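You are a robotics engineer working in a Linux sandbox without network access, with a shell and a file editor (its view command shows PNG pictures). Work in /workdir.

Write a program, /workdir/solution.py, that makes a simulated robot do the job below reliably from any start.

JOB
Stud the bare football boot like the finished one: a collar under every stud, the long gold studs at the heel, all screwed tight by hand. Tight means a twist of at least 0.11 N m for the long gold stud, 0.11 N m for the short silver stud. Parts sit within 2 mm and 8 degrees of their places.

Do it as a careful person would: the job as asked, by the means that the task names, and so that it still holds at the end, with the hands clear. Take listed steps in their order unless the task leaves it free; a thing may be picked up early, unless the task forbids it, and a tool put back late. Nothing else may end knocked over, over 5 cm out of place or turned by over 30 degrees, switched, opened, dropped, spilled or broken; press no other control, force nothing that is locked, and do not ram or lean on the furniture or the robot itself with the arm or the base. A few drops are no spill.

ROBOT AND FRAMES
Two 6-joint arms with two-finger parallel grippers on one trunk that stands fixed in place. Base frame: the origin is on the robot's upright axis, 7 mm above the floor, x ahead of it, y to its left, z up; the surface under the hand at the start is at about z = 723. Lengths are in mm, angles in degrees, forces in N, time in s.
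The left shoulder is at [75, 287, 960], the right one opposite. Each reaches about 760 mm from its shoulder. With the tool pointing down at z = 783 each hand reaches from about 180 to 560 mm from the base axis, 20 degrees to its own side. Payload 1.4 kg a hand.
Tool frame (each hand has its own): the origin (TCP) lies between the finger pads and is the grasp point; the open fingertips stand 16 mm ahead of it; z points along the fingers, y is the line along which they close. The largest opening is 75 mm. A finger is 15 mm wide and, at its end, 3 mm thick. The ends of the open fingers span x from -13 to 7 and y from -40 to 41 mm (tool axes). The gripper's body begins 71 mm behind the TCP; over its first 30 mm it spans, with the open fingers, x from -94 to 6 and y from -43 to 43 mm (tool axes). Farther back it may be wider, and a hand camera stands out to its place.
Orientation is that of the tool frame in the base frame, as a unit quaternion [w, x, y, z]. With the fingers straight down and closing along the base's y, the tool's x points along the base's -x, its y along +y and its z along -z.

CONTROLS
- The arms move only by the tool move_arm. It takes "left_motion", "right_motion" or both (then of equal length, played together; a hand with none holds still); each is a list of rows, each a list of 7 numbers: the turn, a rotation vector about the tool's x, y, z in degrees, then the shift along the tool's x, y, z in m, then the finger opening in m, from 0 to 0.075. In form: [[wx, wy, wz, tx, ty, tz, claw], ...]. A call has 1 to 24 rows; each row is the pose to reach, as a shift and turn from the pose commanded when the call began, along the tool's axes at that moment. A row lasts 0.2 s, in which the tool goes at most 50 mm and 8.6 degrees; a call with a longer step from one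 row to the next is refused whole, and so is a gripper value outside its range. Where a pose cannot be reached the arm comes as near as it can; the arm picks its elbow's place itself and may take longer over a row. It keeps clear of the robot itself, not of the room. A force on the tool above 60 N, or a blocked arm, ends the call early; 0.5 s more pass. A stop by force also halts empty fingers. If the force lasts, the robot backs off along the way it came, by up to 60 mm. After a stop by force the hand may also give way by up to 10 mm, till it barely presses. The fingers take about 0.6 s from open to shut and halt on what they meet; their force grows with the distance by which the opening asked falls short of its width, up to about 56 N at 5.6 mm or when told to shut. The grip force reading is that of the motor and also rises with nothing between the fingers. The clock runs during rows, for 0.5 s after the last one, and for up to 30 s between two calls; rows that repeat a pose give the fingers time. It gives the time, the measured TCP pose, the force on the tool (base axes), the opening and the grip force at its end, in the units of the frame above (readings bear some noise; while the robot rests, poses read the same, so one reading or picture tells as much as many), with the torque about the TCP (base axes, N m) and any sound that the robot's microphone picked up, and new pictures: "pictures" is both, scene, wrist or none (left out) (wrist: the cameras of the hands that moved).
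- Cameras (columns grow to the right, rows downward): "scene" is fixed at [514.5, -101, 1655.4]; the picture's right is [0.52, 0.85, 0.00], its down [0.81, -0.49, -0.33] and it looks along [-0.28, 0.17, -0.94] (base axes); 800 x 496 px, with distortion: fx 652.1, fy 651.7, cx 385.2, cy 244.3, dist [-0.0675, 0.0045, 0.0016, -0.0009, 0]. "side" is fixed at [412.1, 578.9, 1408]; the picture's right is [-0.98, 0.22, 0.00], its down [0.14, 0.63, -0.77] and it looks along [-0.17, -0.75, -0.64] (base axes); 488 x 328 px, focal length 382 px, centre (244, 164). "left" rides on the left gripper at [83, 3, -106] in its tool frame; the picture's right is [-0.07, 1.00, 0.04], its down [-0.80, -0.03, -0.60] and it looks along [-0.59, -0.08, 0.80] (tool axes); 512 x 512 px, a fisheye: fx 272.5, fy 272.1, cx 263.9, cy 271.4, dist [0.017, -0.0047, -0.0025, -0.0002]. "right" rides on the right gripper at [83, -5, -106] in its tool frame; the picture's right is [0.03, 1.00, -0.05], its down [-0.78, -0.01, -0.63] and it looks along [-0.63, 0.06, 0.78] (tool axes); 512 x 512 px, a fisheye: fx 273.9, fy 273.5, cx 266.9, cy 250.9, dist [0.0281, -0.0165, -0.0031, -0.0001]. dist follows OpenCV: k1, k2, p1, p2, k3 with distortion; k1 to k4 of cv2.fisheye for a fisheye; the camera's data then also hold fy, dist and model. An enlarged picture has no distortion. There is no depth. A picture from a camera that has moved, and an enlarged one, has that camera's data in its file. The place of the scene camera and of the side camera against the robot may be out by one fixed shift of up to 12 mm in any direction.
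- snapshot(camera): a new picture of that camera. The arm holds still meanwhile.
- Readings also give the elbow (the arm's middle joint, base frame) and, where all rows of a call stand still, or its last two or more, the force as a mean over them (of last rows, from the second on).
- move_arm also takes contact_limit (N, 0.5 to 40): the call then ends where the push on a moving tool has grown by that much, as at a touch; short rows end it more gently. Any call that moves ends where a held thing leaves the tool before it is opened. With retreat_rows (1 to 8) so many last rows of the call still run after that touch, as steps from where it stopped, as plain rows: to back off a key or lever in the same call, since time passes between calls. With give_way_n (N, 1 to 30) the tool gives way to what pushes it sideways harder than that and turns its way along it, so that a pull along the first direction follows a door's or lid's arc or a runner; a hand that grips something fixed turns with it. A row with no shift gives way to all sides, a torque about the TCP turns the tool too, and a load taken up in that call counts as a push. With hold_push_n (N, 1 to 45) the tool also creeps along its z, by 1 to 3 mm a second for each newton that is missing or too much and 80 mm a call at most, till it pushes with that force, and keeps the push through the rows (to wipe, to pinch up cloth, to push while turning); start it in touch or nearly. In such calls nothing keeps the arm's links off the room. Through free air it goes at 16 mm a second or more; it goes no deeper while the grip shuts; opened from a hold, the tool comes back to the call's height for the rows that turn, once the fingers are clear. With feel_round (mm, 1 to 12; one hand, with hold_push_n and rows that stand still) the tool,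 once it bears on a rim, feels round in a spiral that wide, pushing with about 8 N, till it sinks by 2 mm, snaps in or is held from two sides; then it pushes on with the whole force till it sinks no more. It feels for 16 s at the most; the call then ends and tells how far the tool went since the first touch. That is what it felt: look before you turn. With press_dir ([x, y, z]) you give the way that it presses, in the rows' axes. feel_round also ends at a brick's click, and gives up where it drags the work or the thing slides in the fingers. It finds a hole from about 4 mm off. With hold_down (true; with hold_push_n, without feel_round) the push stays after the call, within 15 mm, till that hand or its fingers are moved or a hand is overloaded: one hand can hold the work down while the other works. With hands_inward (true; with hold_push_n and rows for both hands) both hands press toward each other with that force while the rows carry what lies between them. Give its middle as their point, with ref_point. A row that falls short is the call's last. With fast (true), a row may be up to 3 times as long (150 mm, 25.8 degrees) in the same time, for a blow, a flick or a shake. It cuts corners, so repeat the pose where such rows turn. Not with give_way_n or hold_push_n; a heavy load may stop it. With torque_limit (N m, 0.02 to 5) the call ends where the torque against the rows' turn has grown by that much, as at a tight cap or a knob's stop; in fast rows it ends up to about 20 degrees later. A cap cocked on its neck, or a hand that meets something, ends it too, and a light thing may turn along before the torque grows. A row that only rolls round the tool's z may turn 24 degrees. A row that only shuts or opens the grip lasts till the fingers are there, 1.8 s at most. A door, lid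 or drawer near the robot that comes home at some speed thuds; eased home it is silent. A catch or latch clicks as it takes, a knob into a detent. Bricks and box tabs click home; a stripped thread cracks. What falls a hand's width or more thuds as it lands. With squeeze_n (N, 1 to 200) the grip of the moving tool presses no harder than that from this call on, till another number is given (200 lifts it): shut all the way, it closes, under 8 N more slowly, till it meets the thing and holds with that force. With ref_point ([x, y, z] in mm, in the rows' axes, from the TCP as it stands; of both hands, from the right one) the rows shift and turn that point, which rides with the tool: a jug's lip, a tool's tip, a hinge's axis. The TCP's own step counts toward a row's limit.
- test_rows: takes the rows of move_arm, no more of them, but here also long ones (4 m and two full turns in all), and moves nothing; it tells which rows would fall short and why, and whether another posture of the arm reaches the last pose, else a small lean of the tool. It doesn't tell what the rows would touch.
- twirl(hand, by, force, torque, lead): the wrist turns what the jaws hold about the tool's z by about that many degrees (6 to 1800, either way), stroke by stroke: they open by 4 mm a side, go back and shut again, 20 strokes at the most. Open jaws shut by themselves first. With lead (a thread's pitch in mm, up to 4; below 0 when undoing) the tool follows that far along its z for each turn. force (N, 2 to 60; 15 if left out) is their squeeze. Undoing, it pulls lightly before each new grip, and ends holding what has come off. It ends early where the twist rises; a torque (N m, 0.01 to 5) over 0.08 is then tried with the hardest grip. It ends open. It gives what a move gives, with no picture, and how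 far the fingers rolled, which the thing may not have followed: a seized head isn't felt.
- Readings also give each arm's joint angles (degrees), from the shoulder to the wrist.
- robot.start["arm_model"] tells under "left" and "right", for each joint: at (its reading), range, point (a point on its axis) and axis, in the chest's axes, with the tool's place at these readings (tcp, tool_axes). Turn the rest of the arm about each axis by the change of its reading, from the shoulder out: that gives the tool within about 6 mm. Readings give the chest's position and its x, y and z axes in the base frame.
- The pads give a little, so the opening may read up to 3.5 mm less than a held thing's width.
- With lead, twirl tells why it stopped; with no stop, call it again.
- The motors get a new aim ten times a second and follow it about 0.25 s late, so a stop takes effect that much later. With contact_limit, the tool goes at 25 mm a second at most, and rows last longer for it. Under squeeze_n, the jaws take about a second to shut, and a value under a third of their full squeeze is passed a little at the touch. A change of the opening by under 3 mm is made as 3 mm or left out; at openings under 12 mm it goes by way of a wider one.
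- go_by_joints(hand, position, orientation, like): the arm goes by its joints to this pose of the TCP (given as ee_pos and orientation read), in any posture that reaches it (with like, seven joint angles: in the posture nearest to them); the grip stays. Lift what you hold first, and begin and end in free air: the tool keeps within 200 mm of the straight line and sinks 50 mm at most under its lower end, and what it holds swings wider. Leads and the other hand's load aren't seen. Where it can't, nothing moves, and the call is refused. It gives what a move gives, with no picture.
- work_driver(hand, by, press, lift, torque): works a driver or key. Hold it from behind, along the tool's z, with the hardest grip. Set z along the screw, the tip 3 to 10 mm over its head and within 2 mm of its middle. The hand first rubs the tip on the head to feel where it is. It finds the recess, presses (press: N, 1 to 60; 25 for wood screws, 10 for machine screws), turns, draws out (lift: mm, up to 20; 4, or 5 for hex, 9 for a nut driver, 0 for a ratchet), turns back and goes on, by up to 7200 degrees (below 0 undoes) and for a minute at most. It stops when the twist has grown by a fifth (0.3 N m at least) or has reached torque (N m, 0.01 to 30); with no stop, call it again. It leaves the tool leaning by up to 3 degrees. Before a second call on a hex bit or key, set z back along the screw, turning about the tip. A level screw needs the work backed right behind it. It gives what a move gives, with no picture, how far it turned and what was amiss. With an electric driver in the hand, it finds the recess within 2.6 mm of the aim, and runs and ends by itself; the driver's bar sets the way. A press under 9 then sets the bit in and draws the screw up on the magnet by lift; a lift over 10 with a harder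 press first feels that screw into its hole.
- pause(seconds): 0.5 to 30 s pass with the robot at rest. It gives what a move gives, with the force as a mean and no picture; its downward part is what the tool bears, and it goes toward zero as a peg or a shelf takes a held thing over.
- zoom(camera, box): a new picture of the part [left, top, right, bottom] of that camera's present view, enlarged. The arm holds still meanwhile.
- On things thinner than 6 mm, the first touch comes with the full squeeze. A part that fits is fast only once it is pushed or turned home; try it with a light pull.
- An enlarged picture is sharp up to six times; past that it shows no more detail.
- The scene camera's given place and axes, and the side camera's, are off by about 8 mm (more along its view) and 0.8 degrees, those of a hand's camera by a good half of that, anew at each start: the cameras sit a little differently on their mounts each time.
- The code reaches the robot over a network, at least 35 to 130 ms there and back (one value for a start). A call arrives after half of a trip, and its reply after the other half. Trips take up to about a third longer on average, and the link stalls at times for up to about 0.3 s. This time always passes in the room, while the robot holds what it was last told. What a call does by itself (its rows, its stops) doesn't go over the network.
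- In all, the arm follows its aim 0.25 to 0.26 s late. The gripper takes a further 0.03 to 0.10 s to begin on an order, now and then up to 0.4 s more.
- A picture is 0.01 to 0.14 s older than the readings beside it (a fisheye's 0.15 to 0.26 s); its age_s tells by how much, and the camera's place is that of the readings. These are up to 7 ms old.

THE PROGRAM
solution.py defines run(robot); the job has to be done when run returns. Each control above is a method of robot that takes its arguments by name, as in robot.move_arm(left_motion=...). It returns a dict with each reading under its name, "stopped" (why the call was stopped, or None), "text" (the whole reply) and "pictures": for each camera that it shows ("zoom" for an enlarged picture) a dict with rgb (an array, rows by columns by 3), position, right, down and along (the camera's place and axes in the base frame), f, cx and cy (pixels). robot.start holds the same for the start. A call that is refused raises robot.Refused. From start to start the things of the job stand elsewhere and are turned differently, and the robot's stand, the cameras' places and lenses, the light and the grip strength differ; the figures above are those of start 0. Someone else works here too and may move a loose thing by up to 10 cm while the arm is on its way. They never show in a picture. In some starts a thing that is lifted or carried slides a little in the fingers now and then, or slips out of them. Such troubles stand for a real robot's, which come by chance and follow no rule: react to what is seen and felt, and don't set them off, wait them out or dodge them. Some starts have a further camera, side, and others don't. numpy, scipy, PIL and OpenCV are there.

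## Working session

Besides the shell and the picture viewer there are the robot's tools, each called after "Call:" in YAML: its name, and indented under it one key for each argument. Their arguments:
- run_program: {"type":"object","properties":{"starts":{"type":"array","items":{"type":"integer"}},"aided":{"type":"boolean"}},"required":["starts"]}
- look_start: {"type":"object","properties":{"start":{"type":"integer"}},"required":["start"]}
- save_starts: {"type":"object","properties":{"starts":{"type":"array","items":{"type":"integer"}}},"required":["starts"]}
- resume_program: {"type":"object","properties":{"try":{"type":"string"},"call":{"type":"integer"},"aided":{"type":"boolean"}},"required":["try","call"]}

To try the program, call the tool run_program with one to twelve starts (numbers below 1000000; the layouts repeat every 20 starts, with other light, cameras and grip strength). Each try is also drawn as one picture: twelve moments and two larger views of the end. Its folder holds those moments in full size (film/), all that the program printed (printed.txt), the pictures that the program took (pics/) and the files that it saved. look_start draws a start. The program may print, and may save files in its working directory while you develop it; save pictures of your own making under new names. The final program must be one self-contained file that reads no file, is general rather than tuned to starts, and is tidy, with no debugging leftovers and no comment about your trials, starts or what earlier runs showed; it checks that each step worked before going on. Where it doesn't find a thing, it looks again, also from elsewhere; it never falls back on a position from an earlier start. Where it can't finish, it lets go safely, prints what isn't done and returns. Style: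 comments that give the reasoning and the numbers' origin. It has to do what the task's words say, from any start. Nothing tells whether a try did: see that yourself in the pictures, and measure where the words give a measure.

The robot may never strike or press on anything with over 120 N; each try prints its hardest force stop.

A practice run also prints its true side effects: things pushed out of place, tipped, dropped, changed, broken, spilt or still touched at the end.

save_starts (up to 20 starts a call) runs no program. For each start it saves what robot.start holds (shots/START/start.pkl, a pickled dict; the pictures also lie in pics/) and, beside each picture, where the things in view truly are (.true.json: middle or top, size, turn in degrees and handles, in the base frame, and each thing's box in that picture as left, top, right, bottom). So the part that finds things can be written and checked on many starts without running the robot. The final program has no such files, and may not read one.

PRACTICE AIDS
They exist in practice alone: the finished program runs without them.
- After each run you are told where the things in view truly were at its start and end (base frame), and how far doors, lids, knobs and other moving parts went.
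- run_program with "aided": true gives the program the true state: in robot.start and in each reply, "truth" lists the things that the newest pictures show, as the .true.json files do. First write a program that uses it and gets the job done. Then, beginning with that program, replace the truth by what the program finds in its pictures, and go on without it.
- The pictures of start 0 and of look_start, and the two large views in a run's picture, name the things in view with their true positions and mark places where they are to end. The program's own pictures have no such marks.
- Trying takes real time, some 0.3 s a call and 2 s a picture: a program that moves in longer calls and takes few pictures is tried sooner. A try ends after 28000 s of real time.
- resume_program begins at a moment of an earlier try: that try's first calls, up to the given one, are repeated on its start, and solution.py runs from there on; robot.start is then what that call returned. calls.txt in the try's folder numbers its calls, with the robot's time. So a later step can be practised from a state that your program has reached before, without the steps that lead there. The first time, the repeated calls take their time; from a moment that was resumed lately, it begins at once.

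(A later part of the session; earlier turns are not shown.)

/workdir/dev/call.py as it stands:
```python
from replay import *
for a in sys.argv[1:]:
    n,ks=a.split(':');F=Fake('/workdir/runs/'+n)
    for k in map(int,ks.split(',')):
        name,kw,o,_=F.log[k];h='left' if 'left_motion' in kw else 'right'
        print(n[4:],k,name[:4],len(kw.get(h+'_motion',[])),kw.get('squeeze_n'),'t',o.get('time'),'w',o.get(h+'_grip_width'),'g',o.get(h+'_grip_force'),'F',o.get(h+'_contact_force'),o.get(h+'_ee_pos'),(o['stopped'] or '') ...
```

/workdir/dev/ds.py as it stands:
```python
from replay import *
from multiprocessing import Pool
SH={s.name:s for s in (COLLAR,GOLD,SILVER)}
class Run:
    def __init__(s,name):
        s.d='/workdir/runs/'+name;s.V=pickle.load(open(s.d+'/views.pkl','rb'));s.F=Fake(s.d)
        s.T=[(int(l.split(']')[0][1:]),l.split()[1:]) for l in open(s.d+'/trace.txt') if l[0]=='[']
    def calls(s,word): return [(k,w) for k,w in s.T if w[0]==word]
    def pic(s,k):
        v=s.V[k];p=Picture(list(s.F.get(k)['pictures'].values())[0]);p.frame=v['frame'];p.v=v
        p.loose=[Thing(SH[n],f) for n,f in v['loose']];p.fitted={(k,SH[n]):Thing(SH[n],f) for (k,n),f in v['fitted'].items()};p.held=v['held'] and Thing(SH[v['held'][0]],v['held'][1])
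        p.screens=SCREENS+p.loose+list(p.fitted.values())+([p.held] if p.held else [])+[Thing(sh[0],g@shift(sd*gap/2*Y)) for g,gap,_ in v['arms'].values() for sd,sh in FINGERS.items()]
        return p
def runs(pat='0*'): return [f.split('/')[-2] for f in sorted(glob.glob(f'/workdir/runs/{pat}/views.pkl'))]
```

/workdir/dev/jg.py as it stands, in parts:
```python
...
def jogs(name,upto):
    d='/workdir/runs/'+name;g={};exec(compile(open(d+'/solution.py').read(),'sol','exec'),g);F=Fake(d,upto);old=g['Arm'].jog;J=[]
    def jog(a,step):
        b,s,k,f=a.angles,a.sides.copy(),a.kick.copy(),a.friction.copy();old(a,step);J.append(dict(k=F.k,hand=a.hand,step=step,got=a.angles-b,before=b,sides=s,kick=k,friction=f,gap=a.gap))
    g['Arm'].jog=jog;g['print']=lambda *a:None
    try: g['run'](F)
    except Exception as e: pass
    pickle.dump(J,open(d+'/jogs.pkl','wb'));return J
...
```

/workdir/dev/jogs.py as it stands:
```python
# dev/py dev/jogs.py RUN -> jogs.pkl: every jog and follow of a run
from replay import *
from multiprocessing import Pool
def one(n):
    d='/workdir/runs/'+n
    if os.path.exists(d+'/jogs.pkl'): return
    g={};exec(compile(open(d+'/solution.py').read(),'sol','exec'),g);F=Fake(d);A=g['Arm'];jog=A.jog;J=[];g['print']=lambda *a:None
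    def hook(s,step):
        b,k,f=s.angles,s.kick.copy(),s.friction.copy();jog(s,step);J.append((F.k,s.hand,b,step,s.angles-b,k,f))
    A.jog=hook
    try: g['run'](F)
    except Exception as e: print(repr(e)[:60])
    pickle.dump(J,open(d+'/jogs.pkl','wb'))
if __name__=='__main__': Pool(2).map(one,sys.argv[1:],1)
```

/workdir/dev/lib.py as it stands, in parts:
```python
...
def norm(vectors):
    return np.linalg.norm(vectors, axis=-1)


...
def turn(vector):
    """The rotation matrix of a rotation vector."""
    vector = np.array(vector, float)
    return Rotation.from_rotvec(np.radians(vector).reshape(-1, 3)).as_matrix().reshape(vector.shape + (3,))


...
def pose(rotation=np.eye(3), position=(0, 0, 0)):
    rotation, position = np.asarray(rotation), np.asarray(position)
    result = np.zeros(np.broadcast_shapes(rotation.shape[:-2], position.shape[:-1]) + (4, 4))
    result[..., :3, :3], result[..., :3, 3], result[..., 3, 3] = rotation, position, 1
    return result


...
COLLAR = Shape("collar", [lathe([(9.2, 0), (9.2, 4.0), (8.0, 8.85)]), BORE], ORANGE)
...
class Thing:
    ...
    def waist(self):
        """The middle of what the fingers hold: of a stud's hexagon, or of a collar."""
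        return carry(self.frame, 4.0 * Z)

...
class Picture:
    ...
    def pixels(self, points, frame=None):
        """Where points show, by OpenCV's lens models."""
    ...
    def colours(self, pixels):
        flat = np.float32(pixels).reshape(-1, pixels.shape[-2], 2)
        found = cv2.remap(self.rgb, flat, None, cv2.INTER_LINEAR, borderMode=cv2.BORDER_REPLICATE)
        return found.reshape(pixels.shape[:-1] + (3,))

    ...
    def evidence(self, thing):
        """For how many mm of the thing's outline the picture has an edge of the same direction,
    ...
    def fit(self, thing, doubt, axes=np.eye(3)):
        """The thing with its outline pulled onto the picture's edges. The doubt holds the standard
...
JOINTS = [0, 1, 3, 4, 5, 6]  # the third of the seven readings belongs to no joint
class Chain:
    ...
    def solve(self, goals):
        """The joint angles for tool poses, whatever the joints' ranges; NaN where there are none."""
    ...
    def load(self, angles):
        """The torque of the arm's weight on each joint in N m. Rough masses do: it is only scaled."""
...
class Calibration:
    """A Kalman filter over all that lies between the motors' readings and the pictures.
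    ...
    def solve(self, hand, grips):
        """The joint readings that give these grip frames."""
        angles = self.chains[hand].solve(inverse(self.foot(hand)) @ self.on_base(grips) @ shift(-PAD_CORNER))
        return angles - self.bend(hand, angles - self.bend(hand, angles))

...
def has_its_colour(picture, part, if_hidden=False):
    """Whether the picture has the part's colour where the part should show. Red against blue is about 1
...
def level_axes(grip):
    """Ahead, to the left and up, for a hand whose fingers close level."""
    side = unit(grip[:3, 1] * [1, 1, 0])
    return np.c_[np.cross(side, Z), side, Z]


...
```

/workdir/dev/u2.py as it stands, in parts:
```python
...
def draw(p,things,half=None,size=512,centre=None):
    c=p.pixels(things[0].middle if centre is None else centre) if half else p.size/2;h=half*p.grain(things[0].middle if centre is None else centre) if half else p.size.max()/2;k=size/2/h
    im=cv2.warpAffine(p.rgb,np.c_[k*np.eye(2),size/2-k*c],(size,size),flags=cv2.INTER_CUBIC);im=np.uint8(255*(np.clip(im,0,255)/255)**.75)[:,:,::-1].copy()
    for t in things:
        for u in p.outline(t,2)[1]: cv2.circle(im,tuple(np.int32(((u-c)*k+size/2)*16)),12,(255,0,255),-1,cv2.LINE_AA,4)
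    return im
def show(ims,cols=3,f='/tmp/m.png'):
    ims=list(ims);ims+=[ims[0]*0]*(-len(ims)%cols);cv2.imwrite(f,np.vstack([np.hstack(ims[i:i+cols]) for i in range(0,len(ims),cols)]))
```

```bash
cd /workdir; cat /tmp/mkds.log | tr '\n' ' '; echo; dev/tr 025_start51 972 2020 | awk '/ look /{s=$0; sub(/.*boot \[/,"",s); split(s,a," "); r=a[3]+0; if((r-last)^2>1.5){print; last=r}; next} /STEP|stroke|bring|SETB|turned|pull/{print}' | cut -c1-110
```

```text
runs/025_start47 741 2004 2005 runs/025_start46 RuntimeError('too many setbacks') runs/025_start46 731 2169 2170 runs/025_start51 578 2271 2272 runs/025_start49 562 1911 1912 runs/025_start55 619 2042 2043 runs/025_start48 621 1837 1838 
[972] STEP 1 short silver stud time 1333.60
[988] bring 1 short silver stud hold 41.33 run 9 corner [-.62 . 13.65]
[1014] turned [-.29 -2.64 -2.12] 11.30
[1015] pull [.33 -.07 1.27 -. -.15 .] 11.30
[1017] stroke right 13 54.00 83.92
[1026] look 5 missing 0 [-1.81 .04 -.61] boot [-2.88 5.2 1.45]
[1055] look 5 missing 0 [-2.07 .31 -.3] boot [.31 5.64 3.36]
[1075] look 5 missing 0 [-2.52 1.11 -.45] boot [3.26 5.58 4.77]
[1103] pull [-1.25 -1.99 -.02 -.65 .19 -.12] 11.30
[1131] look 4 missing 0 [-2.37 1.48 -.48] boot [6.24 5.87 6.55]
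[1150] look 4 missing 0 [-3.23 .09 -.18] boot [9.55 5.68 8.13]
[1163] pull [-.3 -.1 .17 -.03 -.01 .06] 11.30
[1164] SETBACK the right arm cannot reach that far
[1164] STEP 1 short silver stud time 1623.70
[1188] stroke right 7 42.00 53.41
[1322] STEP 2 short silver stud time 1803.50
[1342] bring 2 short silver stud hold 43.10 run 9 corner [-.27 . 14.23]
[1370] turned [-.96 -1.85 -1.89] 11.30
[1371] pull [.3 -.13 1.59 -.02 -.19 .03] 11.30
[1373] stroke right 13 60.00 78.57
[1389] look 6 missing -4 [-.63 1.25 .47] boot [14.44 2. 9.6]
[1403] look 7 missing -6 [.12 .7 .62] boot [15.22 1.22 11.1]
[1418] pull [-.26 -.36 .16 -.1 .01 .01] 11.30
[1457] pull [.09 -.51 .79 -.08 -. -.04] 11.30
[1492] pull [.38 -.47 .62 -.07 -.06 -.07] 11.10
[1520] look 6 missing -6 [-.61 .18 .79] boot [15.28 1.5 12.55]
[1528] pull [-.08 -.15 .22 -.02 -.12 .04] 11.30
[1559] pull [.08 .01 .47 . -.03 .] 11.10
[1591] pull [.05 -.05 .58 -.03 -.1 .04] 11.10
[1624] pull [-.19 -.05 .38 -.02 .01 .] 11.30
[1652] look 7 missing -6 [-.25 -.23 .54] boot [17.55 -1.21 13.87]
[1655] pull [-.13 -.62 .25 -.05 -.05 .04] 11.10
[1723] look 5 missing -4 [-.01 -.11 .48] boot [18.67 -2.4 15.2]
[1727] pull [.22 -.66 .27 -.1 -.05 -.09] 11.30
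[1764] pull [-.3 -.36 .06 -.16 -.09 .11] 11.30
[1778] STEP 4 short silver stud time 2306.60
[1819] bring 4 short silver stud hold 57.62 run 13 corner [-1.4 . 13.73]
[1822] look 9 missing -6 [-.54 2.22 -.11] boot [21.46 -9.64 16.96]
[1845] turned [-1.33 .15 -2.17] 12.87
[1846] pull [.57 -.26 1.89 -.08 -.26 -.01] 12.87
[1848] stroke right 13 42.00 82.88
[2015] STEP 5 short silver stud time 2660.00
```

```bash
cd /workdir && dev/tr 025_start51 1017 1080 'fitted' | cut -c1-100 | head -22; dev/tr 025_start51 1373 1462 'fitted|look' | cut -c1-100 | head -18; cat > /tmp/a.py <<'E'
from ds import *
R=Run('025_start51')
for k in (1026,1055,1389,1520):
    k=max(j for j in R.V if j<=k);print(k,R.V[k]['arms']['right'][2].round(),end=' -> ')
    j=min(c for c,w in R.calls('ran')+R.calls('pull') if c>k);print(np.array(R.F.log[j][2]['right_joint angles'])[JOINTS].round())
E
dev/py /tmp/a.py
```

```text
[1017] stroke right 13 54.00 83.92
[1020] look 5 missing 0 [-.03 -1.51 .92] boot [-3.85 4.92 .83]
[1021] settle 0 [.91 .67 -.53 .24 -.22 .16]
[1022] closed 12.87 height 12.19 True 1398.70
[1023] ran [1.68 -.04 .37] 12.87 .04
[1026] look 5 missing 0 [-1.81 .04 -.61] boot [-2.88 5.2 1.45]
[1038] settle 11 [.4 -.78 -1.17 -.67 .14 -.68]
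[1039] closed 11.98 height 11.65 True 1423.20
[1040] ran [1.42 -2.21 -.75] 11.49 -.02
[1043] look 5 missing 0 [-1.21 -.32 -.02] boot [-2.31 5.41 1.72]
[1044] settle 0 [.9 .06 -.77 .14 -.03 .13]
[1045] closed 11.49 height 11.64 True 1436.80
[1046] ran [1.67 -1.25 .08] 11.30 .00
[1049] look 5 missing 0 [-2.07 .2 -.68] boot [-1.08 5.55 2.45]
[1050] settle 0 [.23 -.61 .57 -.03 -.23 .2]
[1051] closed 11.79 height 11.25 True 1449.80
[1052] ran [1.53 -1.41 -3.88] 11.49 .01
[1055] look 5 missing 0 [-2.07 .31 -.3] boot [.31 5.64 3.36]
[1058] settle 2 [.75 -.73 -.87 .19 .02 .3]
[1059] closed 11.49 height 10.90 True 1465.20
[1060] ran [-.23 -4.05 .36] 11.49 -.01
[1063] look 5 missing 0 [-1.2 .6 -.14] boot [1.07 5.65 3.74]
[1373] stroke right 13 60.00 78.57
[1377] settle 0 [.78 .63 -.62 -.02 .06 .18]
[1378] closed 12.87 height 12.03 True 1874.80
[1379] ran [1.71 -.57 -.68] 12.87 .01
[1384] settle 1 [-.12 -.04 .04 .74 -.12 .45]
[1385] closed 11.98 height 11.68 True 1889.90
[1386] ran [1.93 -.38 -1.19] 11.49 .02
[1391] settle 1 [-.35 .05 .25 .24 -.88 .52]
[1392] closed 11.49 height 11.39 True 1904.20
[1393] ran [.6 -.96 -2.13] 11.49 .00
[1398] settle 1 [-.16 .18 -.78 .26 -.56 .65]
[1399] closed 11.49 height 11.27 True 1918.80
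[1400] ran [1.52 -.33 -1.09] 11.49 -.02
[1409] settle 5 [.06 .42 1.01 .78 -.87 .3]
[1410] closed 11.49 height 10.93 True 1937.00
[1411] ran [3.16 -1.1 -1.67] 11.49 .00
[1416] settle 1 [.49 -.49 .8 -.43 -.19 .04]
[1417] closed 11.30 height 10.67 False 1951.00
1026 [ 22.  52.  51.  49.  41. -65.] -> [ 45.  52.  50.  50. 141.  54.]
1055 [ 22.  54.  47.  51.  41. -65.] -> [ 44.  54.  47.  51. 141.  53.]
1389 [ 15.  52.  54.  43.  35. -63.] -> [ 40.  52.  55.  42. 146.  52.]
1520 [ 15.  54.  50.  46.  35. -64.] -> [ 15.  54.  50.  45.  35. -65.]
```

```bash
cd /workdir && dev/tr 025_start46 355 740 'view|look|settle|found scene [ls]|held|off' | cut -c1-120 | head -36; dev/tr 025_start55 305 430 'view|look|settle|found scene [ls]|held|off' | cut -c1-120 | head -14; cat > /tmp/a.py <<'E'
from ds import *
ims=[]
for n,ks in (('025_start46',(373,548)),('025_start55',(336,))):
    R=Run(n)
    for k in ks:
        k=max(j for j in R.V if j<=k);p=R.pic(k);c=p.fitted[0,COLLAR];g=p.v['arms'][p.v['working']][0]
        f=p.fit(c,[2,1,1,1,1,1],level_axes(g));print(k,p.evidence(f),has_its_colour(p,f,True),p.colours(p.pixels(f.waist[None])))
        ims.append(draw(p,[f,p.held],25,450))
show(ims,3)
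E
dev/py /tmp/a.py
```

```text
[355] closed 13.01 17.00 [.77 -.23 .03 -.17 .02 .3]
[356] bring 0 long gold stud hold 68.16 run 7 corner [.46 . 13.41]
[372] trouble a collar is gone from its socket
[373] SETBACK a collar is gone from its socket
[373] STEP 0 collar time 497.80
[398] resting 68.74 -21.26 154 107 right [68, 72]
[398] aside [-147. -380. -.88] 40.00
[429] SURVEY left 7 scale 102.23 board [546.15 62.57 730.03 .07 .71 9.41] eye [-.06 1.56 2.42 .24 -.19 -.27] fr [.59 .43
[429] grasp left collar [94.74 -52.11 152.6] cost 14.21 gap 33 yaw -30.00 tilt 46.00 True
[432] examine collar .00 [. . 4.] [. . 1.] [. . 1.]
[435] again 60.95 [-.68 -.01 .1] [.02 -.01 1.]
[461] closed 16.34 21.20 [.65 -.1 .46 -.36 -.09 -.88]
[462] bring 0 collar hold 47.43 run 6 corner [.45 . 5.59]
[481] down [-2.01 .42 -.62]
[481] slid [-2.02 .37 -.61] 5.21
[482] slid [.81 -.15 -.96] 4.85
[483] slid [2.27 -.48 -2.75] 3.06
[487] fitted collar 36.75 [.07 .08 -.83] [.34 -.01] free [2.47 .06 -.75]
[487] STEP 0 long gold stud time 555.60
[490] grasp right long gold stud [-143.65 -376.41 -2.5] cost 12.75 gap 29 yaw 39.80 tilt -22.00 True
[494] examine long gold stud 61.75 [-.5 -1.44 -.6] [.77 .64 .01] [.77 .64 -.02]
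[512] closed 12.81 25.20 [-.52 -.34 -.5 .13 .09 -.67]
[513] bring 0 long gold stud hold 68.01 run 7 corner [1. . 12.98]
[547] trouble a collar is gone from its socket
[548] SETBACK a collar is gone from its socket
[548] STEP 0 collar time 738.10
[573] resting 69.01 -20.99 160 85 right [63, 68, 72]
[573] aside [-147. -380. -.96] 100.00
[586] grasp left collar [94.33 -53.56 152.6] cost 14.22 gap 33 yaw -30.00 tilt 46.00 True
[590] examine collar 2.65 [1.73 -.1 2.55] [. . 1.] [.29 -.96 -.03]
[593] again 48.30 [-5.63 5.61 -3.12] [.04 -.04 1.]
[612] closed 19.17 19.00 [-.84 .46 -.27 -.12 .09 .52]
[613] SETBACK the fingers did not get hold of a collar
[613] STEP 0 collar time 801.10
[640] grasp left collar [88.7 -47.95 149.48] cost 17.72 gap 33 yaw -50.00 tilt 46.00 True
[644] examine collar 50.45 [5.49 -3.44 2.87] [.04 -.04 1.] [.01 -.01 1.]
[307] SURVEY left 8 scale 98.73 board [464.94 79.41 732.84 .18 .37 -1.94] eye [1.04 1.52 3.21 .31 -.07 .02] fr [.52 .47 
[307] grasp left long gold stud [-127.97 -99.38 6.01] cost 23.98 gap 25 yaw 58.04 tilt -18.00 True
[310] examine long gold stud 62.75 [-.32 .02 -.11] [.53 .85 .02] [.51 .86 -.04]
[324] closed 13.17 26.20 [.23 -.23 .43 .17 -.15 .29]
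[325] bring 0 long gold stud hold 72.23 run 9 corner [.95 . 13.52]
[335] trouble a collar is gone from its socket
[336] SETBACK a collar is gone from its socket
[336] STEP 0 collar time 365.70
[354] resting 73.28 -16.72 141 45 left [58, 54, 63, 68, 72]
[354] aside [-119. 220. 7.21] 60.00
[362] grasp left collar [94.23 -51.4 152.6] cost .14 gap 33 yaw -30.00 tilt 32.00 True
[366] examine collar 71.00 [2.26 -1.76 1.08] [. . 1.] [-. .01 1.]
[388] closed 16.00 20.80 [.32 -1.14 .79 -1.27 .96 -.78]
[389] bring 0 collar hold 31.48 run 8 corner [.06 . 5.81]
372 2.9 False [[217.26 205.18 180.99]]
547 -2.65 False [[199.77 188.99 165.02]]
335 8.749999999999998 False [[80.06 86.37 76.34]]
```

View /tmp/m.png

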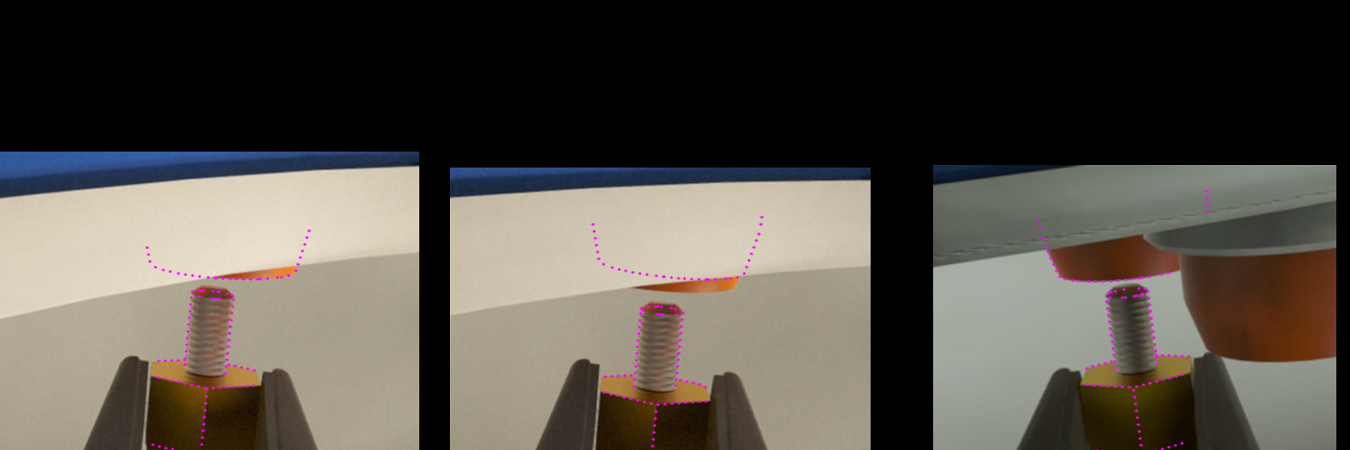

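```bash
cd /workdir && X='view|look|found scene|held|off|fitted|ran|closed 1[012]'; dev/tr 025_start46 1160 1420 "$X|settle" | cut -c1-130 | head -24; dev/tr 025_start46 2164 2170 "$X" | cut -c1-130; echo 49; dev/tr 025_start49 255 300 "$X|settle"| cut -c1-130; dev/tr 025_start49 555 583 "$X"| cut -c1-130; dev/tr 025_start49 1326 1347 "$X|settle"| cut -c1-130;  dev/tr 025_start49 1680 1735 "$X|settle"| cut -c1-130
```

```text
[1160] STEP 1 short silver stud time 1577.50
[1160] grasp right short silver stud [-52.71 -308.67 6.05] cost 101.51 gap 29 yaw 12.20 tilt 8.00 False
[1165] examine short silver stud 38.80 [-.64 -.41 -.03] [-.98 -.21 .01] [-.98 -.22 .01]
[1182] resting -81.86 8.14 268 76 right [63, 68, 72]
[1182] aside [-63. -340. -6.81] 60.00
[1194] grasp right short silver stud [-56.93 -334.56 1.68] cost 10.61 gap 29 yaw -119.97 tilt -27.00 True
[1198] examine short silver stud 46.40 [6.36 -2.22 -4.32] [-.5 -.87 -.01] [-.4 -.92 .]
[1198] grasp right short silver stud [-50.57 -336.79 -2.64] cost 10.28 gap 29 yaw -113.52 tilt -27.00 True
[1201] examine short silver stud 57.30 [-.9 -2.5 .24] [-.4 -.92 .] [-.41 -.91 .]
[1227] closed 13.01 16.70 [-1.35 1.06 -1.2 -.13 -.03 -.43]
[1228] bring 1 short silver stud hold 63.11 run 9 corner [.62 . 13.19]
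[1283] closed .00 3.70 [-.62 .72 -.21 .64 -.16 1.23]
[1284] SETBACK the fingers did not get hold of a short silver stud
[1284] STEP 1 short silver stud time 1743.70
[1310] grasp right short silver stud [-161.01 25.4 -2.63] cost 105.56 gap 29 yaw -39.11 tilt 15.00 False
[1314] examine short silver stud .00 [. . 4.] [.78 -.63 .02] [. . 1.]
[1317] again .00 [. . 4.] [. . 1.]
[1318] SETBACK a short silver stud is no longer where it was seen
[1318] STEP 1 short silver stud time 1800.40
[1342] grasp right short silver stud [-185.18 74.48 -2.61] cost 103.14 gap 29 yaw -4.38 tilt 8.00 False
[1346] examine short silver stud 57.15 [-.47 .09 .15] [1. -.08 .] [1. -.07 -.01]
[1367] resting 97.08 7.08 287 72 right [63, 68, 72]
[1367] aside [-119. -60. 2.45] 120.00
[1376] grasp right short silver stud [-123.47 -54.46 7.53] cost 9.59 gap 29 yaw 119.97 tilt -27.00 True
[2164] STEP 3 long gold stud time 2972.10
[2164] grasp right long gold stud [-45.73 -73.52 6.01] cost 118.62 gap 29 yaw 96.67 tilt 15.00 False
[2169] examine long gold stud 49.85 [-.28 -.59 -.39] [.45 -.89 -.02] [.45 -.89 -.01]
[2169] SETBACK the right arm cannot reach that far
49
[258] STEP 0 long gold stud time 338.80
[258] grasp right long gold stud [-41. -104.54 6.06] cost 107.96 gap 29 yaw 113.47 tilt .00 False
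[263] examine long gold stud .00 [. . 4.] [.4 -.92 -.01] [. . 1.]
[266] again .00 [. . 4.] [. . 1.]
[267] SETBACK a long gold stud is no longer where it was seen
[267] STEP 0 long gold stud time 358.50
[281] grasp right long gold stud [-37.27 -258.74 5.93] cost 110.04 gap 33 yaw -110.86 tilt 8.00 False
[284] examine long gold stud 54.65 [-.47 -.85 -.57] [.51 .86 .01] [.55 .83 .01]
[284] grasp right long gold stud [-37.74 -259.59 5.36] cost 112.55 gap 29 yaw 56.61 tilt 30.00 False
[288] examine long gold stud 58.95 [-.1 -.09 .3] [.55 .83 .01] [.56 .83 -.01]
[556] settle 2 [1.52 -.39 .03 -.17 .88 .18]
[558] grasp right short silver stud [-35.64 -265.24 7.47] cost 3.44 gap 29 yaw -80.18 tilt -32.00 True
[561] examine short silver stud 49.00 [.25 .31 -1.4] [.17 -.99 -.] [-.01 -1. .01]
[561] grasp right short silver stud [-35.39 -264.93 6.07] cost 3.95 gap 29 yaw -90.35 tilt -32.00 True
[564] examine short silver stud 43.45 [.05 -.02 -.08] [-.01 -1. .01] [-.01 -1. .01]
[569] settle 2 [-.01 .01 1.16 -.57 .37 .32]
[574] settle 2 [.22 .04 -.79 -.13 -.31 -.08]
[582] settle 7 [1.89 1.37 -2.21 .19 -1.12 .13]
[582] SETBACK the fingers did not get down to their place
[582] STEP 1 short silver stud time 829.00
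[1326] STEP 5 short silver stud time 1981.00
[1326] grasp right short silver stud [-11.2 -154.07 6.01] cost 137.58 gap 41 yaw 132.35 tilt -27.00 False
[1331] examine short silver stud 46.20 [-.35 -1.04 -.15] [1. .04 .] [1. .03 .]
[1345] closed .00 33.40 [-.67 -.57 .88 .18 .5 -.37]
[1346] SETBACK the fingers did not get hold of a short silver stud
[1346] STEP 5 short silver stud time 2010.80
[1682] closed 13.02 17.20 [.58 .68 .32 -.15 .46 -.2]
[1683] bring 4 short silver stud hold 57.93 run 16 corner [-1.93 . 14.16]
[1701] BALK [-17.15 -1.43 132.03 15.39 44.87 -40.09] ["right joints allow a turn about the tool's z of: [170.0, -80.0]", 'stops so
[1701] trouble the right arm did not get to its aim: stopped in row 5 (right hand): the force on the tool passed its limit at 60 N
[1702] SETBACK the right arm did not get to its aim: stopped in row 5 (right hand): the force on the tool passed its limit at 60 N
[1702] STEP 4 short silver stud time 2528.10
[1715] bring 4 short silver stud hold 57.50 run 17 corner [-1.87 .01 14.08]
[1725] down [1.43 -1.12 .58]
[1726] turned [1.54 .8 .11] 11.24
[1727] pull [.17 .09 3.6 .22 -.58 -.] 11.24
[1729] stroke right 19 42.00 96.11
```

```bash
cd /workdir && dev/tr 025_start46 1228 1283 'view|look|held|off|settle' | cut -c1-130 | head; dev/tr 025_start49 1683 1727 'held|found' | cut -c1-130 | tail -22;  dev/py dev/call.py 025_start49:1698,1701,1702 | sed -E 's/([ [-])0\./\1./g'; dev/py - <<'E'
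from ds import *
R=Run('025_start49');print(np.array(R.F.log[1701][1]['right_motion'])[:,:6]*[1,1,1,1e3,1e3,1e3]);print([l for l in R.F.log[1701][2]['text'].split('\n') if 'stop' in l])
ims=[draw(p:=R.pic(1700),[p.held,p.fitted[4,COLLAR]],25,400),draw(p:=R.pic(1699),[p.held,*p.fitted.values()],None,400)]
R=Run('025_start46')
for k in [c for c,w in R.calls('down') if 1228<c<1283][-2:]:
    p=R.pic(max(j for j in R.V if j<k));ims.append(draw(p,[p.held,p.fitted[1,COLLAR]],25,400))
show(ims,4)
E
```

```text
[1228] bring 1 short silver stud hold 63.11 run 9 corner [.62 . 13.19]
[1283] closed .00 3.70 [-.62 .72 -.21 .64 -.16 1.23]
[1690] off [-1.82 .46 8.63]
[1693] settle 3 [.24 .03 -.39 .63 -.34 -.35]
[1694] look 9 missing -8 [.21 .46 .38] boot [-.42 2.53 -.28]
[1695] off [.53 .16 7.78]
[1698] settle 3 [.27 -.19 .22 .66 -.52 -.29]
[1699] look 10 missing -10 [.23 .13 .03] boot [-.49 2.5 -.27]
[1700] off [-.05 .07 6.84]
[1701] BALK [-17.15 -1.43 132.03 15.39 44.87 -40.09] ["right joints allow a turn about the tool's z of: [170.0, -80.0]", 'stops so
[1701] trouble the right arm did not get to its aim: stopped in row 5 (right hand): the force on the tool passed its limit at 60 N
[1702] SETBACK the right arm did not get to its aim: stopped in row 5 (right hand): the force on the tool passed its limit at 60 N
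[1702] STEP 4 short silver stud time 2528.10
[1715] bring 4 short silver stud hold 57.50 run 17 corner [-1.87 .01 14.08]
[1717] look 11 missing -10 [-.03 .54 .32] boot [.34 1.62 -.33]
[1718] off [-1.37 1.51 36.87]
[1720] look 10 missing -10 [-.26 -.3 -.3] boot [.2 1.81 -.32]
[1721] off [-.05 -2.37 6.55]
[1722] settle 1 [-.01 .2 .63 -1.71 .04 1.4]
[1723] look 10 missing -10 [-.02 .04 -.02] boot [.27 1.9 -.28]
[1724] off [-.1 -.14 6.32]
[1725] down [1.43 -1.12 .58]
[1726] turned [1.54 .8 .11] 11.24
[1727] pull [.17 .09 3.6 .22 -.58 -.] 11.24
start49 1698 move 2 None t 2524.0 w 13.2 g 22.5 F [2.2, -.4, -.9] [405.2, -302.7, 922.0]  []
start49 1701 move 8 None t 2525.9 w 11.4 g 20.6 F [-1.0, -1.0, .4] [403.1, -303.6, 915.8] stopped in row 5  []
start49 1702 move 8 None t 2528.1 w 11.4 g 20.7 F [1.9, -1.6, -.3] [404.3, -303.8, 925.6]  []
[[-0.48  0.57  0.82  5.07  0.3   3.01]
 [-0.63  0.74  1.05  6.58  0.4   3.9 ]
 [-0.84  1.    1.39  8.85  0.56  5.22]
 [-1.06  1.25  1.73 11.12  0.73  6.52]
 [-1.2   1.42  1.96 12.64  0.86  7.39]
 [-1.28  1.5   2.07 13.39  0.93  7.82]
 [-1.28  1.5   2.07 13.39  0.93  7.82]
 [-0.86  1.01  1.41  8.99  0.57  5.3 ]]
['stops so far: 1, the hardest at 60 N', 'stopped in row 5 (right hand): the force on the tool passed its limit at 60 N (the readings are from after the stop); the commanded pose is now the measured one']
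```

View /tmp/m.png

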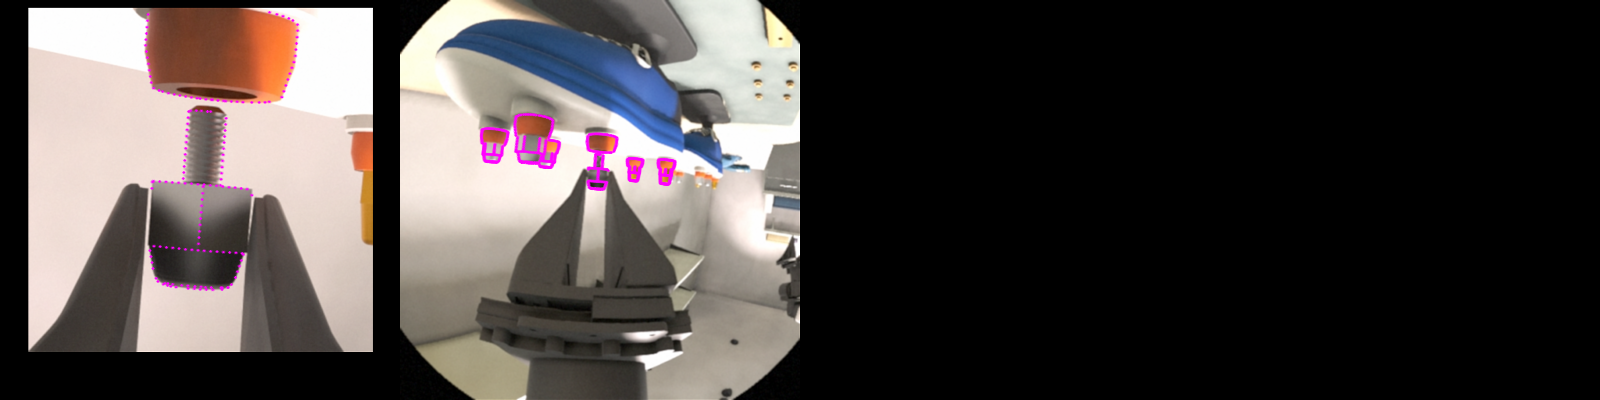

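```bash
cd /workdir && dev/tr 025_start46 1228 1283 'view|look' | cut -c1-130 | head -16; dev/py - <<'E'
from ds import *
R=Run('025_start46');ims=[]
for k in [c for c,w in R.calls('held') if 1228<c<1283][-2:]:
    p=R.pic(k);ims.append(draw(p,[p.held,p.fitted[1,COLLAR]],25,330))
for n,k,k2 in (('025_start46',1317,0),('025_start49',266,0),('025_start51',603,0),('025_start49',571,0),('025_start49',1331,0),('025_start49',1344,0)):
    R=Run(n);k=max(j for j in R.V if j<=k);p=R.pic(k);t=min(p.loose,key=lambda t:norm(t.waist-p.v['point']));im=draw(p,[t],30,330);cv2.putText(im,n[-2:]+' %d'%k,(4,16),0,.5,(0,255,255),1);ims.append(im)
show(ims,4)
E
grep -h 'found scene long' runs/025_start49/trace.txt | head -4 | cut -c1-90; grep -h 'found scene long' runs/025_start51/trace.txt | head -3 | cut -c1-90
```

```text
[1228] bring 1 short silver stud hold 63.11 run 9 corner [.62 . 13.19]
[1232] held [44.7 38.85 30.64] [-1.03 -.01 -1.6 5.33 .09] gap 12.81
[1232] off [-3.27 5.45 30.77]
[1235] held [43.25 37.19 23.04] [-.42 -.04 -.01 -.07 -.01] gap 12.81
[1235] off [1.1 -2.48 8.61]
[1242] settle 6 [1.56 -1.89 2.53 -.52 -.81 -1.18]
[1244] held [36.6 30.26 20.95] [-.16 .02 .01 .07 .02] gap 12.81
[1244] off [-2.58 .98 4.96]
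[1251] BALK [9.93 52.59 62.19 7.81 54.24 -20.72] ["right joints allow a turn about the tool's z of: [140.0, -90.0]", 'heard: thud'
[1251] trouble the right arm did not get to its aim: stopped in row 3 (right hand): the held thing left the tool; the commanded po
[1268] settle 8 [-2.43 .26 -13.34 .48 -1.31 -.36]
[1281] settle 8 [-3.39 .21 -12.64 -.96 1.51 -.09]
[1282] settle 1 [.49 -.81 .22 -.61 .26 -1.23]
[1283] closed .00 3.70 [-.62 .72 -.21 .64 -.16 1.23]
[41]   found scene long gold stud [ -37.27 -258.97    5.94] [0.52 0.86 0.01] 48.75
[41]   found scene long gold stud [ -41.   -104.54    6.06] [ 0.4  -0.92 -0.01] 47.30
[281]   found scene long gold stud [-12.83 -55.85   5.96] [ 0.82  0.57 -0.02] 50.10
[281]   found scene long gold stud [ -37.27 -258.74    5.93] [0.51 0.86 0.01] 48.25
[52]   found scene long gold stud [-125.21 -111.07    5.98] [ 0.36  0.93 -0.01] 62.10
[52]   found scene long gold stud [ -22.05 -225.34    6.02] [ 0.45 -0.89 -0.03] 60.25
[624]   found scene long gold stud [ -42.22 -284.03    6.03] [-0.   -1.   -0.03] 58.30Traceback (most recent call last):
  File "<stdin>", line 6, in <module>
  File "<stdin>", line 6, in <lambda>
TypeError: unsupported operand type(s) for -: 'float' and 'NoneType'
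```

View /tmp/m.png

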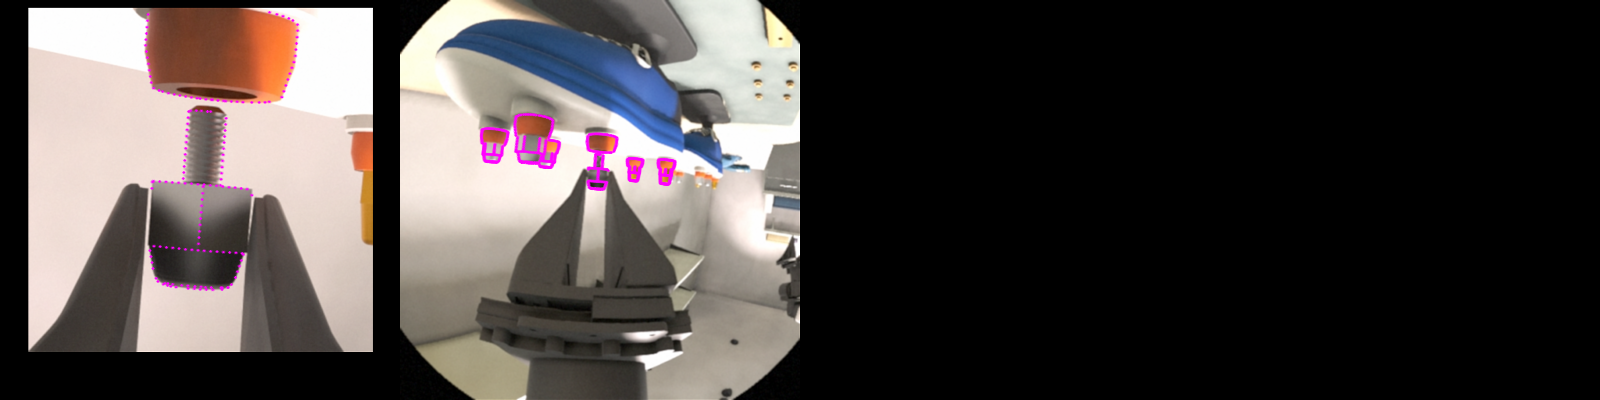

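```bash
cd /workdir && timeout 570 dev/py dev/jogs.py 025_start46 025_start52; cat > /tmp/a.py <<'E'
from u2 import *
J=pickle.load(open('/workdir/runs/025_start46/jogs.pkl','rb'))
for k,h,b,s,m,kick,f in J:
    if 1235<k<1252 or 1259<k<1269: print(k,s,m,np.where(s>0,kick[1],kick[0])*(s!=0))
    if k in (1236,1262): print(b,f)
E
dev/py /tmp/a.py | sed -E 's/ +/ /g; s/\[ /[/g; s/ \]/]/g; s/([ [-])0\./\1./g'
```

```text
1236 [. . . .52 . 1.55] [-. .02 -.01 .19 -. .78] [. . . -.05 . 1.1]
[10.08 52.26 61.06 9.4 55.74 -21.82] [[.72 .71 .51 .75 1.33 1.12]
 [.66 .42 .05 .5 .81 1.04]]
1237 [. . . .33 . .82] [-.05 . -. .31 . .72] [. . . .06 . 1.19]
1238 [. . . . . .67] [. . . -.03 . .69] [. . . . . 1.27]
1239 [. . . . . .08] [. . .02 -.07 . .11] [. . . . . 1.25]
1240 [. . . . . .04] [. . . . . .] [. . . . . 1.23]
1241 [. . . . . -.02] [. .03 -.05 .06 . .] [. . . . . 1.34]
1242 [. . . .24 -.97 -3.18] [-. -. .04 1.01 -1.28 -3.46] [. . . .07 1.27 1.41]
1245 [. .14 . -1.17 . .98] [-.07 .08 -.04 -.77 -. .65] [. .67 . .52 . 1.25]
1246 [. .13 . -.53 . 1.21] [-.03 . .03 -.12 -.01 .79] [. .69 . .65 . 1.33]
1247 [. .13 . -.51 . .72] [. . . -.29 . .72] [. .82 . .92 . 1.41]
1248 [. .13 . -.2 . .] [. -.04 .24 -.88 . .08] [. .98 . 1.14 . .]
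1249 [. . .26 . . .] [. . .68 .06 . .01] [. . .81 . . .]
1250 [. -.09 -.18 -.35 . .] [. -1.19 .04 -1.05 -. -.05] [. 1.01 1.59 .84 . .]
1260 [. . .25 . . -.39] [. .07 -.96 .35 -.02 -.57] [. . .59 . . 1.41]
1261 [. .31 .49 .11 . .14] [. 2.16 -.54 .87 -. .46] [. 1.16 .87 .07 . 1.42]
1262 [. . -2.99 2.25 . -.35] [. .25 -5.16 3.53 .04 -.56] [. . 1.81 -.2 . 1.27]
[17.47 60.77 36.6 36.66 87.73 -3.82] [[.72 .71 .6 .85 1.27 1.07]
 [.66 .51 .15 .54 .89 1.04]]
1263 [. . 1.57 -.86 . .35] [. .12 .51 -.28 -.01 .17] [. . 1.09 .54 . 1.18]
1264 [. .29 .2 . . .15] [.01 1.81 -3.36 1.37 . .5] [. .94 1.31 . . 1.2]
1265 [. . .28 .86 . -.46] [. .21 -1.79 2.6 -.02 -.56] [. . 1.59 -.2 . 1.27]
1266 [. . 1.62 -1.39 . .] [. 1.84 -5.07 1.61 .03 -.01] [. . 1.86 .75 . .]
1267 [. . 2.72 -.35 . .13] [. 1.46 2.25 .42 . .46] [. . 2.08 1.05 . .96]
1268 [. . -2.47 .92 . -.36] [. .42 -5.67 2.28 -.02 -.75] [. . 1.81 -.2 . 1.19]
```

```bash
cd /workdir && cat > /tmp/a.py <<'E'
from ds import *
R=Run('025_start46');F=R.F;c=Calibration(F.start).chains['right']
def meas(o):
    w,*v=o['right_orientation'];return pose(Rotation.from_quat([*v,w]).as_matrix(),o['right_ee_pos'])
aim=meas(F.log[1251][2]);t=F.log[1251][2]['time']
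for k in range(1252,1270):
    n,kw,o,_=F.log[k]
    if n!='move_arm': continue
    rows=np.array(kw['right_motion']);aims=aim@pose(turn(rows[:,:3]),rows[:,3:6]*1e3);aim=aims[-1];q=np.array(o['right_joint angles'])[JOINTS]
    print(k,len(rows),'%.1f'%(o['time']-t),'first',c.solve(aims[0])[1:4].round(1),'last',c.solve(aim)[1:4].round(1),'got',q[1:4],'F',o['right_contact_force'],[l[:60] for l in o['text'].split('\n') if not l.startswith(('time','left','right','chest'))]);t=o['time']
E
dev/py /tmp/a.py | sed -E 's/ +/ /g; s/\[ /[/g; s/ \]/]/g; s/([ [-])0\./\1./g'
```

```text
1252 1 1.0 first [52.6 62.4 7.6] last [52.6 62.4 7.6] got [52.6 62.2 7.8] F [4.5, .8, .5] []
1253 9 2.5 first [50.5 60.6 9.4] last [50.9 56.3 14.9] got [50.9 56.9 14.9] F [11.3, 1.8, 1.6] []
1254 10 2.7 first [53.1 54.2 17.5] last [60. 30.2 41.5] got [59.8 30.5 41.5] F [-7.9, -3.9, -3.2] []
1257 8 2.5 first [57.6 32. 39.5] last [58. 39.1 34.4] got [58.5 38.1 35.4] F [-5.4, -1.4, -2.1] []
1260 2 1.3 first [58.4 40.2 35.3] last [58.4 38. 35.3] got [58.6 37.1 35.8] F [-15.3, -4.6, -3.5] []
1261 4 1.5 first [60. 39.5 35.9] last [58.7 37.2 35.7] got [60.8 36.6 36.7] F [-5.8, -1.5, -3.2] []
1262 6 1.8 first [60.7 34.8 38.2] last [60.7 33.4 38.7] got [61. 31.4 40.2] F [.1, .6, .5] []
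1263 2 1.1 first [60.9 35.2 37.6] last [60.9 31.7 39.7] got [61.2 32. 39.9] F [-12.9, -3.9, -4.8] []
1264 4 1.4 first [62.2 34. 39.4] last [61.2 31.9 39.7] got [63. 28.6 41.3] F [-8.1, -2.6, -2.0] []
1265 2 1.0 first [62.9 31.7 44.1] last [62.9 28.6 41.5] got [63.2 26.8 43.9] F [-10.8, -3.3, -1.7] []
1266 2 1.0 first [63.1 31.3 40.4] last [63.1 27.1 43.3] got [65. 21.7 45.5] F [-7.6, -2.9, -1.7] []
1267 7 2.0 first [64.9 22.9 44.] last [64.9 24.3 44.9] got [66.5 24. 45.9] F [10.9, 3.9, .8] []
1268 6 2.0 first [66.4 22.3 47.1] last [66.4 21.4 46.6] got [66.9 18.3 48.2] F [-7.0, -3.0, .0] []
1269 15 3.6 first [64.7 19.7 46.5] last [61.7 30.5 40.3] got [62.5 29.9 41.1] F [12.8, 3.8, 1.8] []
```

```bash
cd /workdir && cat > /tmp/a.py <<'E'
from u2 import *
J=[j for n in sorted(glob.glob('/workdir/runs/02[45]*/jogs.pkl')) for j in pickle.load(open(n,'rb'))]
E=np.array([j[2][2] for j in J]);S=np.array([(j[3]/max(1,np.abs(j[3]).max()/.9) if np.abs(j[3]).max()<=1.8 else j[3]) for j in J]);M=np.array([j[4] for j in J]);D=M-S;big=np.abs(S).max(1)>1
for a,b in itertools.pairwise((0,32,36,40,44,48,52,56,60,66,74,90,180)):
    m=(E>=a)&(E<b)&~big;mb=(E>=a)&(E<b)&big
    print(a,b,m.sum(),np.sqrt((D[m]**2).mean(0))[1:4],'p(>.6)',(np.abs(D[m][:,1:4]).max(1)>.6).mean().round(2),'| big',mb.sum(),np.sqrt((D[mb]**2).mean(0))[1:4] if mb.any() else '')
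E
dev/py /tmp/a.py; for s in 52 46 53 51; do awk '/settle/{n++; if($3>=6)m++} END{printf "%d/%d ", m,n}' runs/025_start$s/trace.txt; done
```

```text
0 32 128 [0.39 1.05 0.45] p(>.6) 0.45 | big 14 [0.41 1.32 0.8 ]
32 36 105 [0.52 0.86 0.45] p(>.6) 0.5 | big 12 [0.27 0.85 0.56]
36 40 46 [0.48 0.9  0.46] p(>.6) 0.43 | big 5 [0.16 1.26 0.76]
40 44 74 [0.49 0.75 0.47] p(>.6) 0.27 | big 7 [0.41 1.03 1.03]
44 48 62 [0.25 0.66 0.26] p(>.6) 0.27 | big 5 [0.07 0.42 0.28]
48 52 213 [0.27 0.46 0.26] p(>.6) 0.21 | big 9 [0.07 0.49 0.44]
52 56 103 [0.2  0.36 0.18] p(>.6) 0.1 | big 16 [0.12 0.25 0.29]
56 60 225 [0.22 0.31 0.21] p(>.6) 0.12 | big 11 [0.17 0.37 0.45]
60 66 227 [0.16 0.21 0.19] p(>.6) 0.05 | big 13 [0.07 0.19 0.33]
66 74 413 [0.2  0.21 0.15] p(>.6) 0.04 | big 12 [0.18 0.23 0.34]
74 90 340 [0.13 0.16 0.16] p(>.6) 0.03 | big 21 [0.1  0.13 0.28]
90 180 1267 [0.17 0.09 0.19] p(>.6) 0.03 | big 185 [0.24 0.19 0.39]
31/321 33/216 15/233 15/205 
```

```bash
cd /workdir && cat >> /tmp/a.py <<'E'
print('----')
N=np.array([i for i,n in enumerate(sorted(glob.glob('/workdir/runs/02[45]*/jogs.pkl'))) for j in pickle.load(open(n,'rb'))])
for a,b in ((30,46),(46,60),(66,90)):
  for s1,s2 in itertools.product((-1,0,1),repeat=2):
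    m=(E>=a)&(E<b)&~big&(np.sign(S[:,1])==s1)&(np.sign(S[:,2])==s2)
    if m.sum()>5: print(a,s1,s2,m.sum(),'cmd',S[m][:,1:3].mean(0),'err',D[m][:,1:4].mean(0),'sd',D[m][:,1:4].std(0))
E
dev/py /tmp/a.py | sed -n '/----/,$p' | sed -E 's/ +/ /g; s/\[ /[/g; s/ \]/]/g; s/([ [-])0\./\1./g'
```

```text
----
30 -1 -1 49 cmd [-.24 -.31] err [-.5 .09 -.19] sd [.8 1.02 .6]
30 -1 0 28 cmd [-.24 .] err [.02 .19 -.05] sd [.31 .59 .29]
30 0 -1 97 cmd [. -.39] err [-.01 -. .01] sd [.08 .68 .24]
30 0 0 34 cmd [. .] err [-.01 .04 .01] sd [.02 .25 .21]
30 0 1 84 cmd [. .45] err [-.01 -.05 .16] sd [.09 .84 .36]
30 1 -1 6 cmd [.19 -.59] err [.34 -.96 .57] sd [.35 .56 .78]
30 1 0 13 cmd [.28 .] err [.18 -.57 .22] sd [.46 1.21 .56]
30 1 1 29 cmd [.28 .31] err [.41 -.11 .3] sd [.72 1.28 .46]
46 -1 -1 27 cmd [-.26 -.31] err [-.5 .09 -.33] sd [.69 .65 .45]
46 -1 0 67 cmd [-.22 .] err [.03 .02 -.01] sd [.21 .31 .24]
46 0 -1 143 cmd [. -.32] err [. .05 -.02] sd [.02 .51 .14]
46 0 0 113 cmd [. .] err [-. .02 -.] sd [.02 .13 .24]
46 0 1 112 cmd [. .27] err [-. .04 .03] sd [.02 .4 .12]
46 1 0 89 cmd [.24 .] err [-.05 .01 .04] sd [.24 .24 .17]
46 1 1 25 cmd [.24 .32] err [.2 .21 .16] sd [.31 .62 .3]
66 -1 -1 7 cmd [-.29 -.26] err [-.11 -.03 -.02] sd [.3 .26 .12]
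66 -1 0 169 cmd [-.23 .] err [-.01 -. -.01] sd [.22 .08 .12]
66 0 -1 88 cmd [. -.27] err [-. -.12 .02] sd [.01 .38 .12]
66 0 0 232 cmd [. .] err [-. . .02] sd [.01 .04 .16]
66 0 1 131 cmd [. .27] err [-.01 .01 .03] sd [.05 .26 .18]
66 1 0 111 cmd [.24 .] err [.04 .01 .] sd [.27 .08 .15]
66 1 1 14 cmd [.21 .3] err [.23 .11 .17] sd [.49 .35 .27]
```

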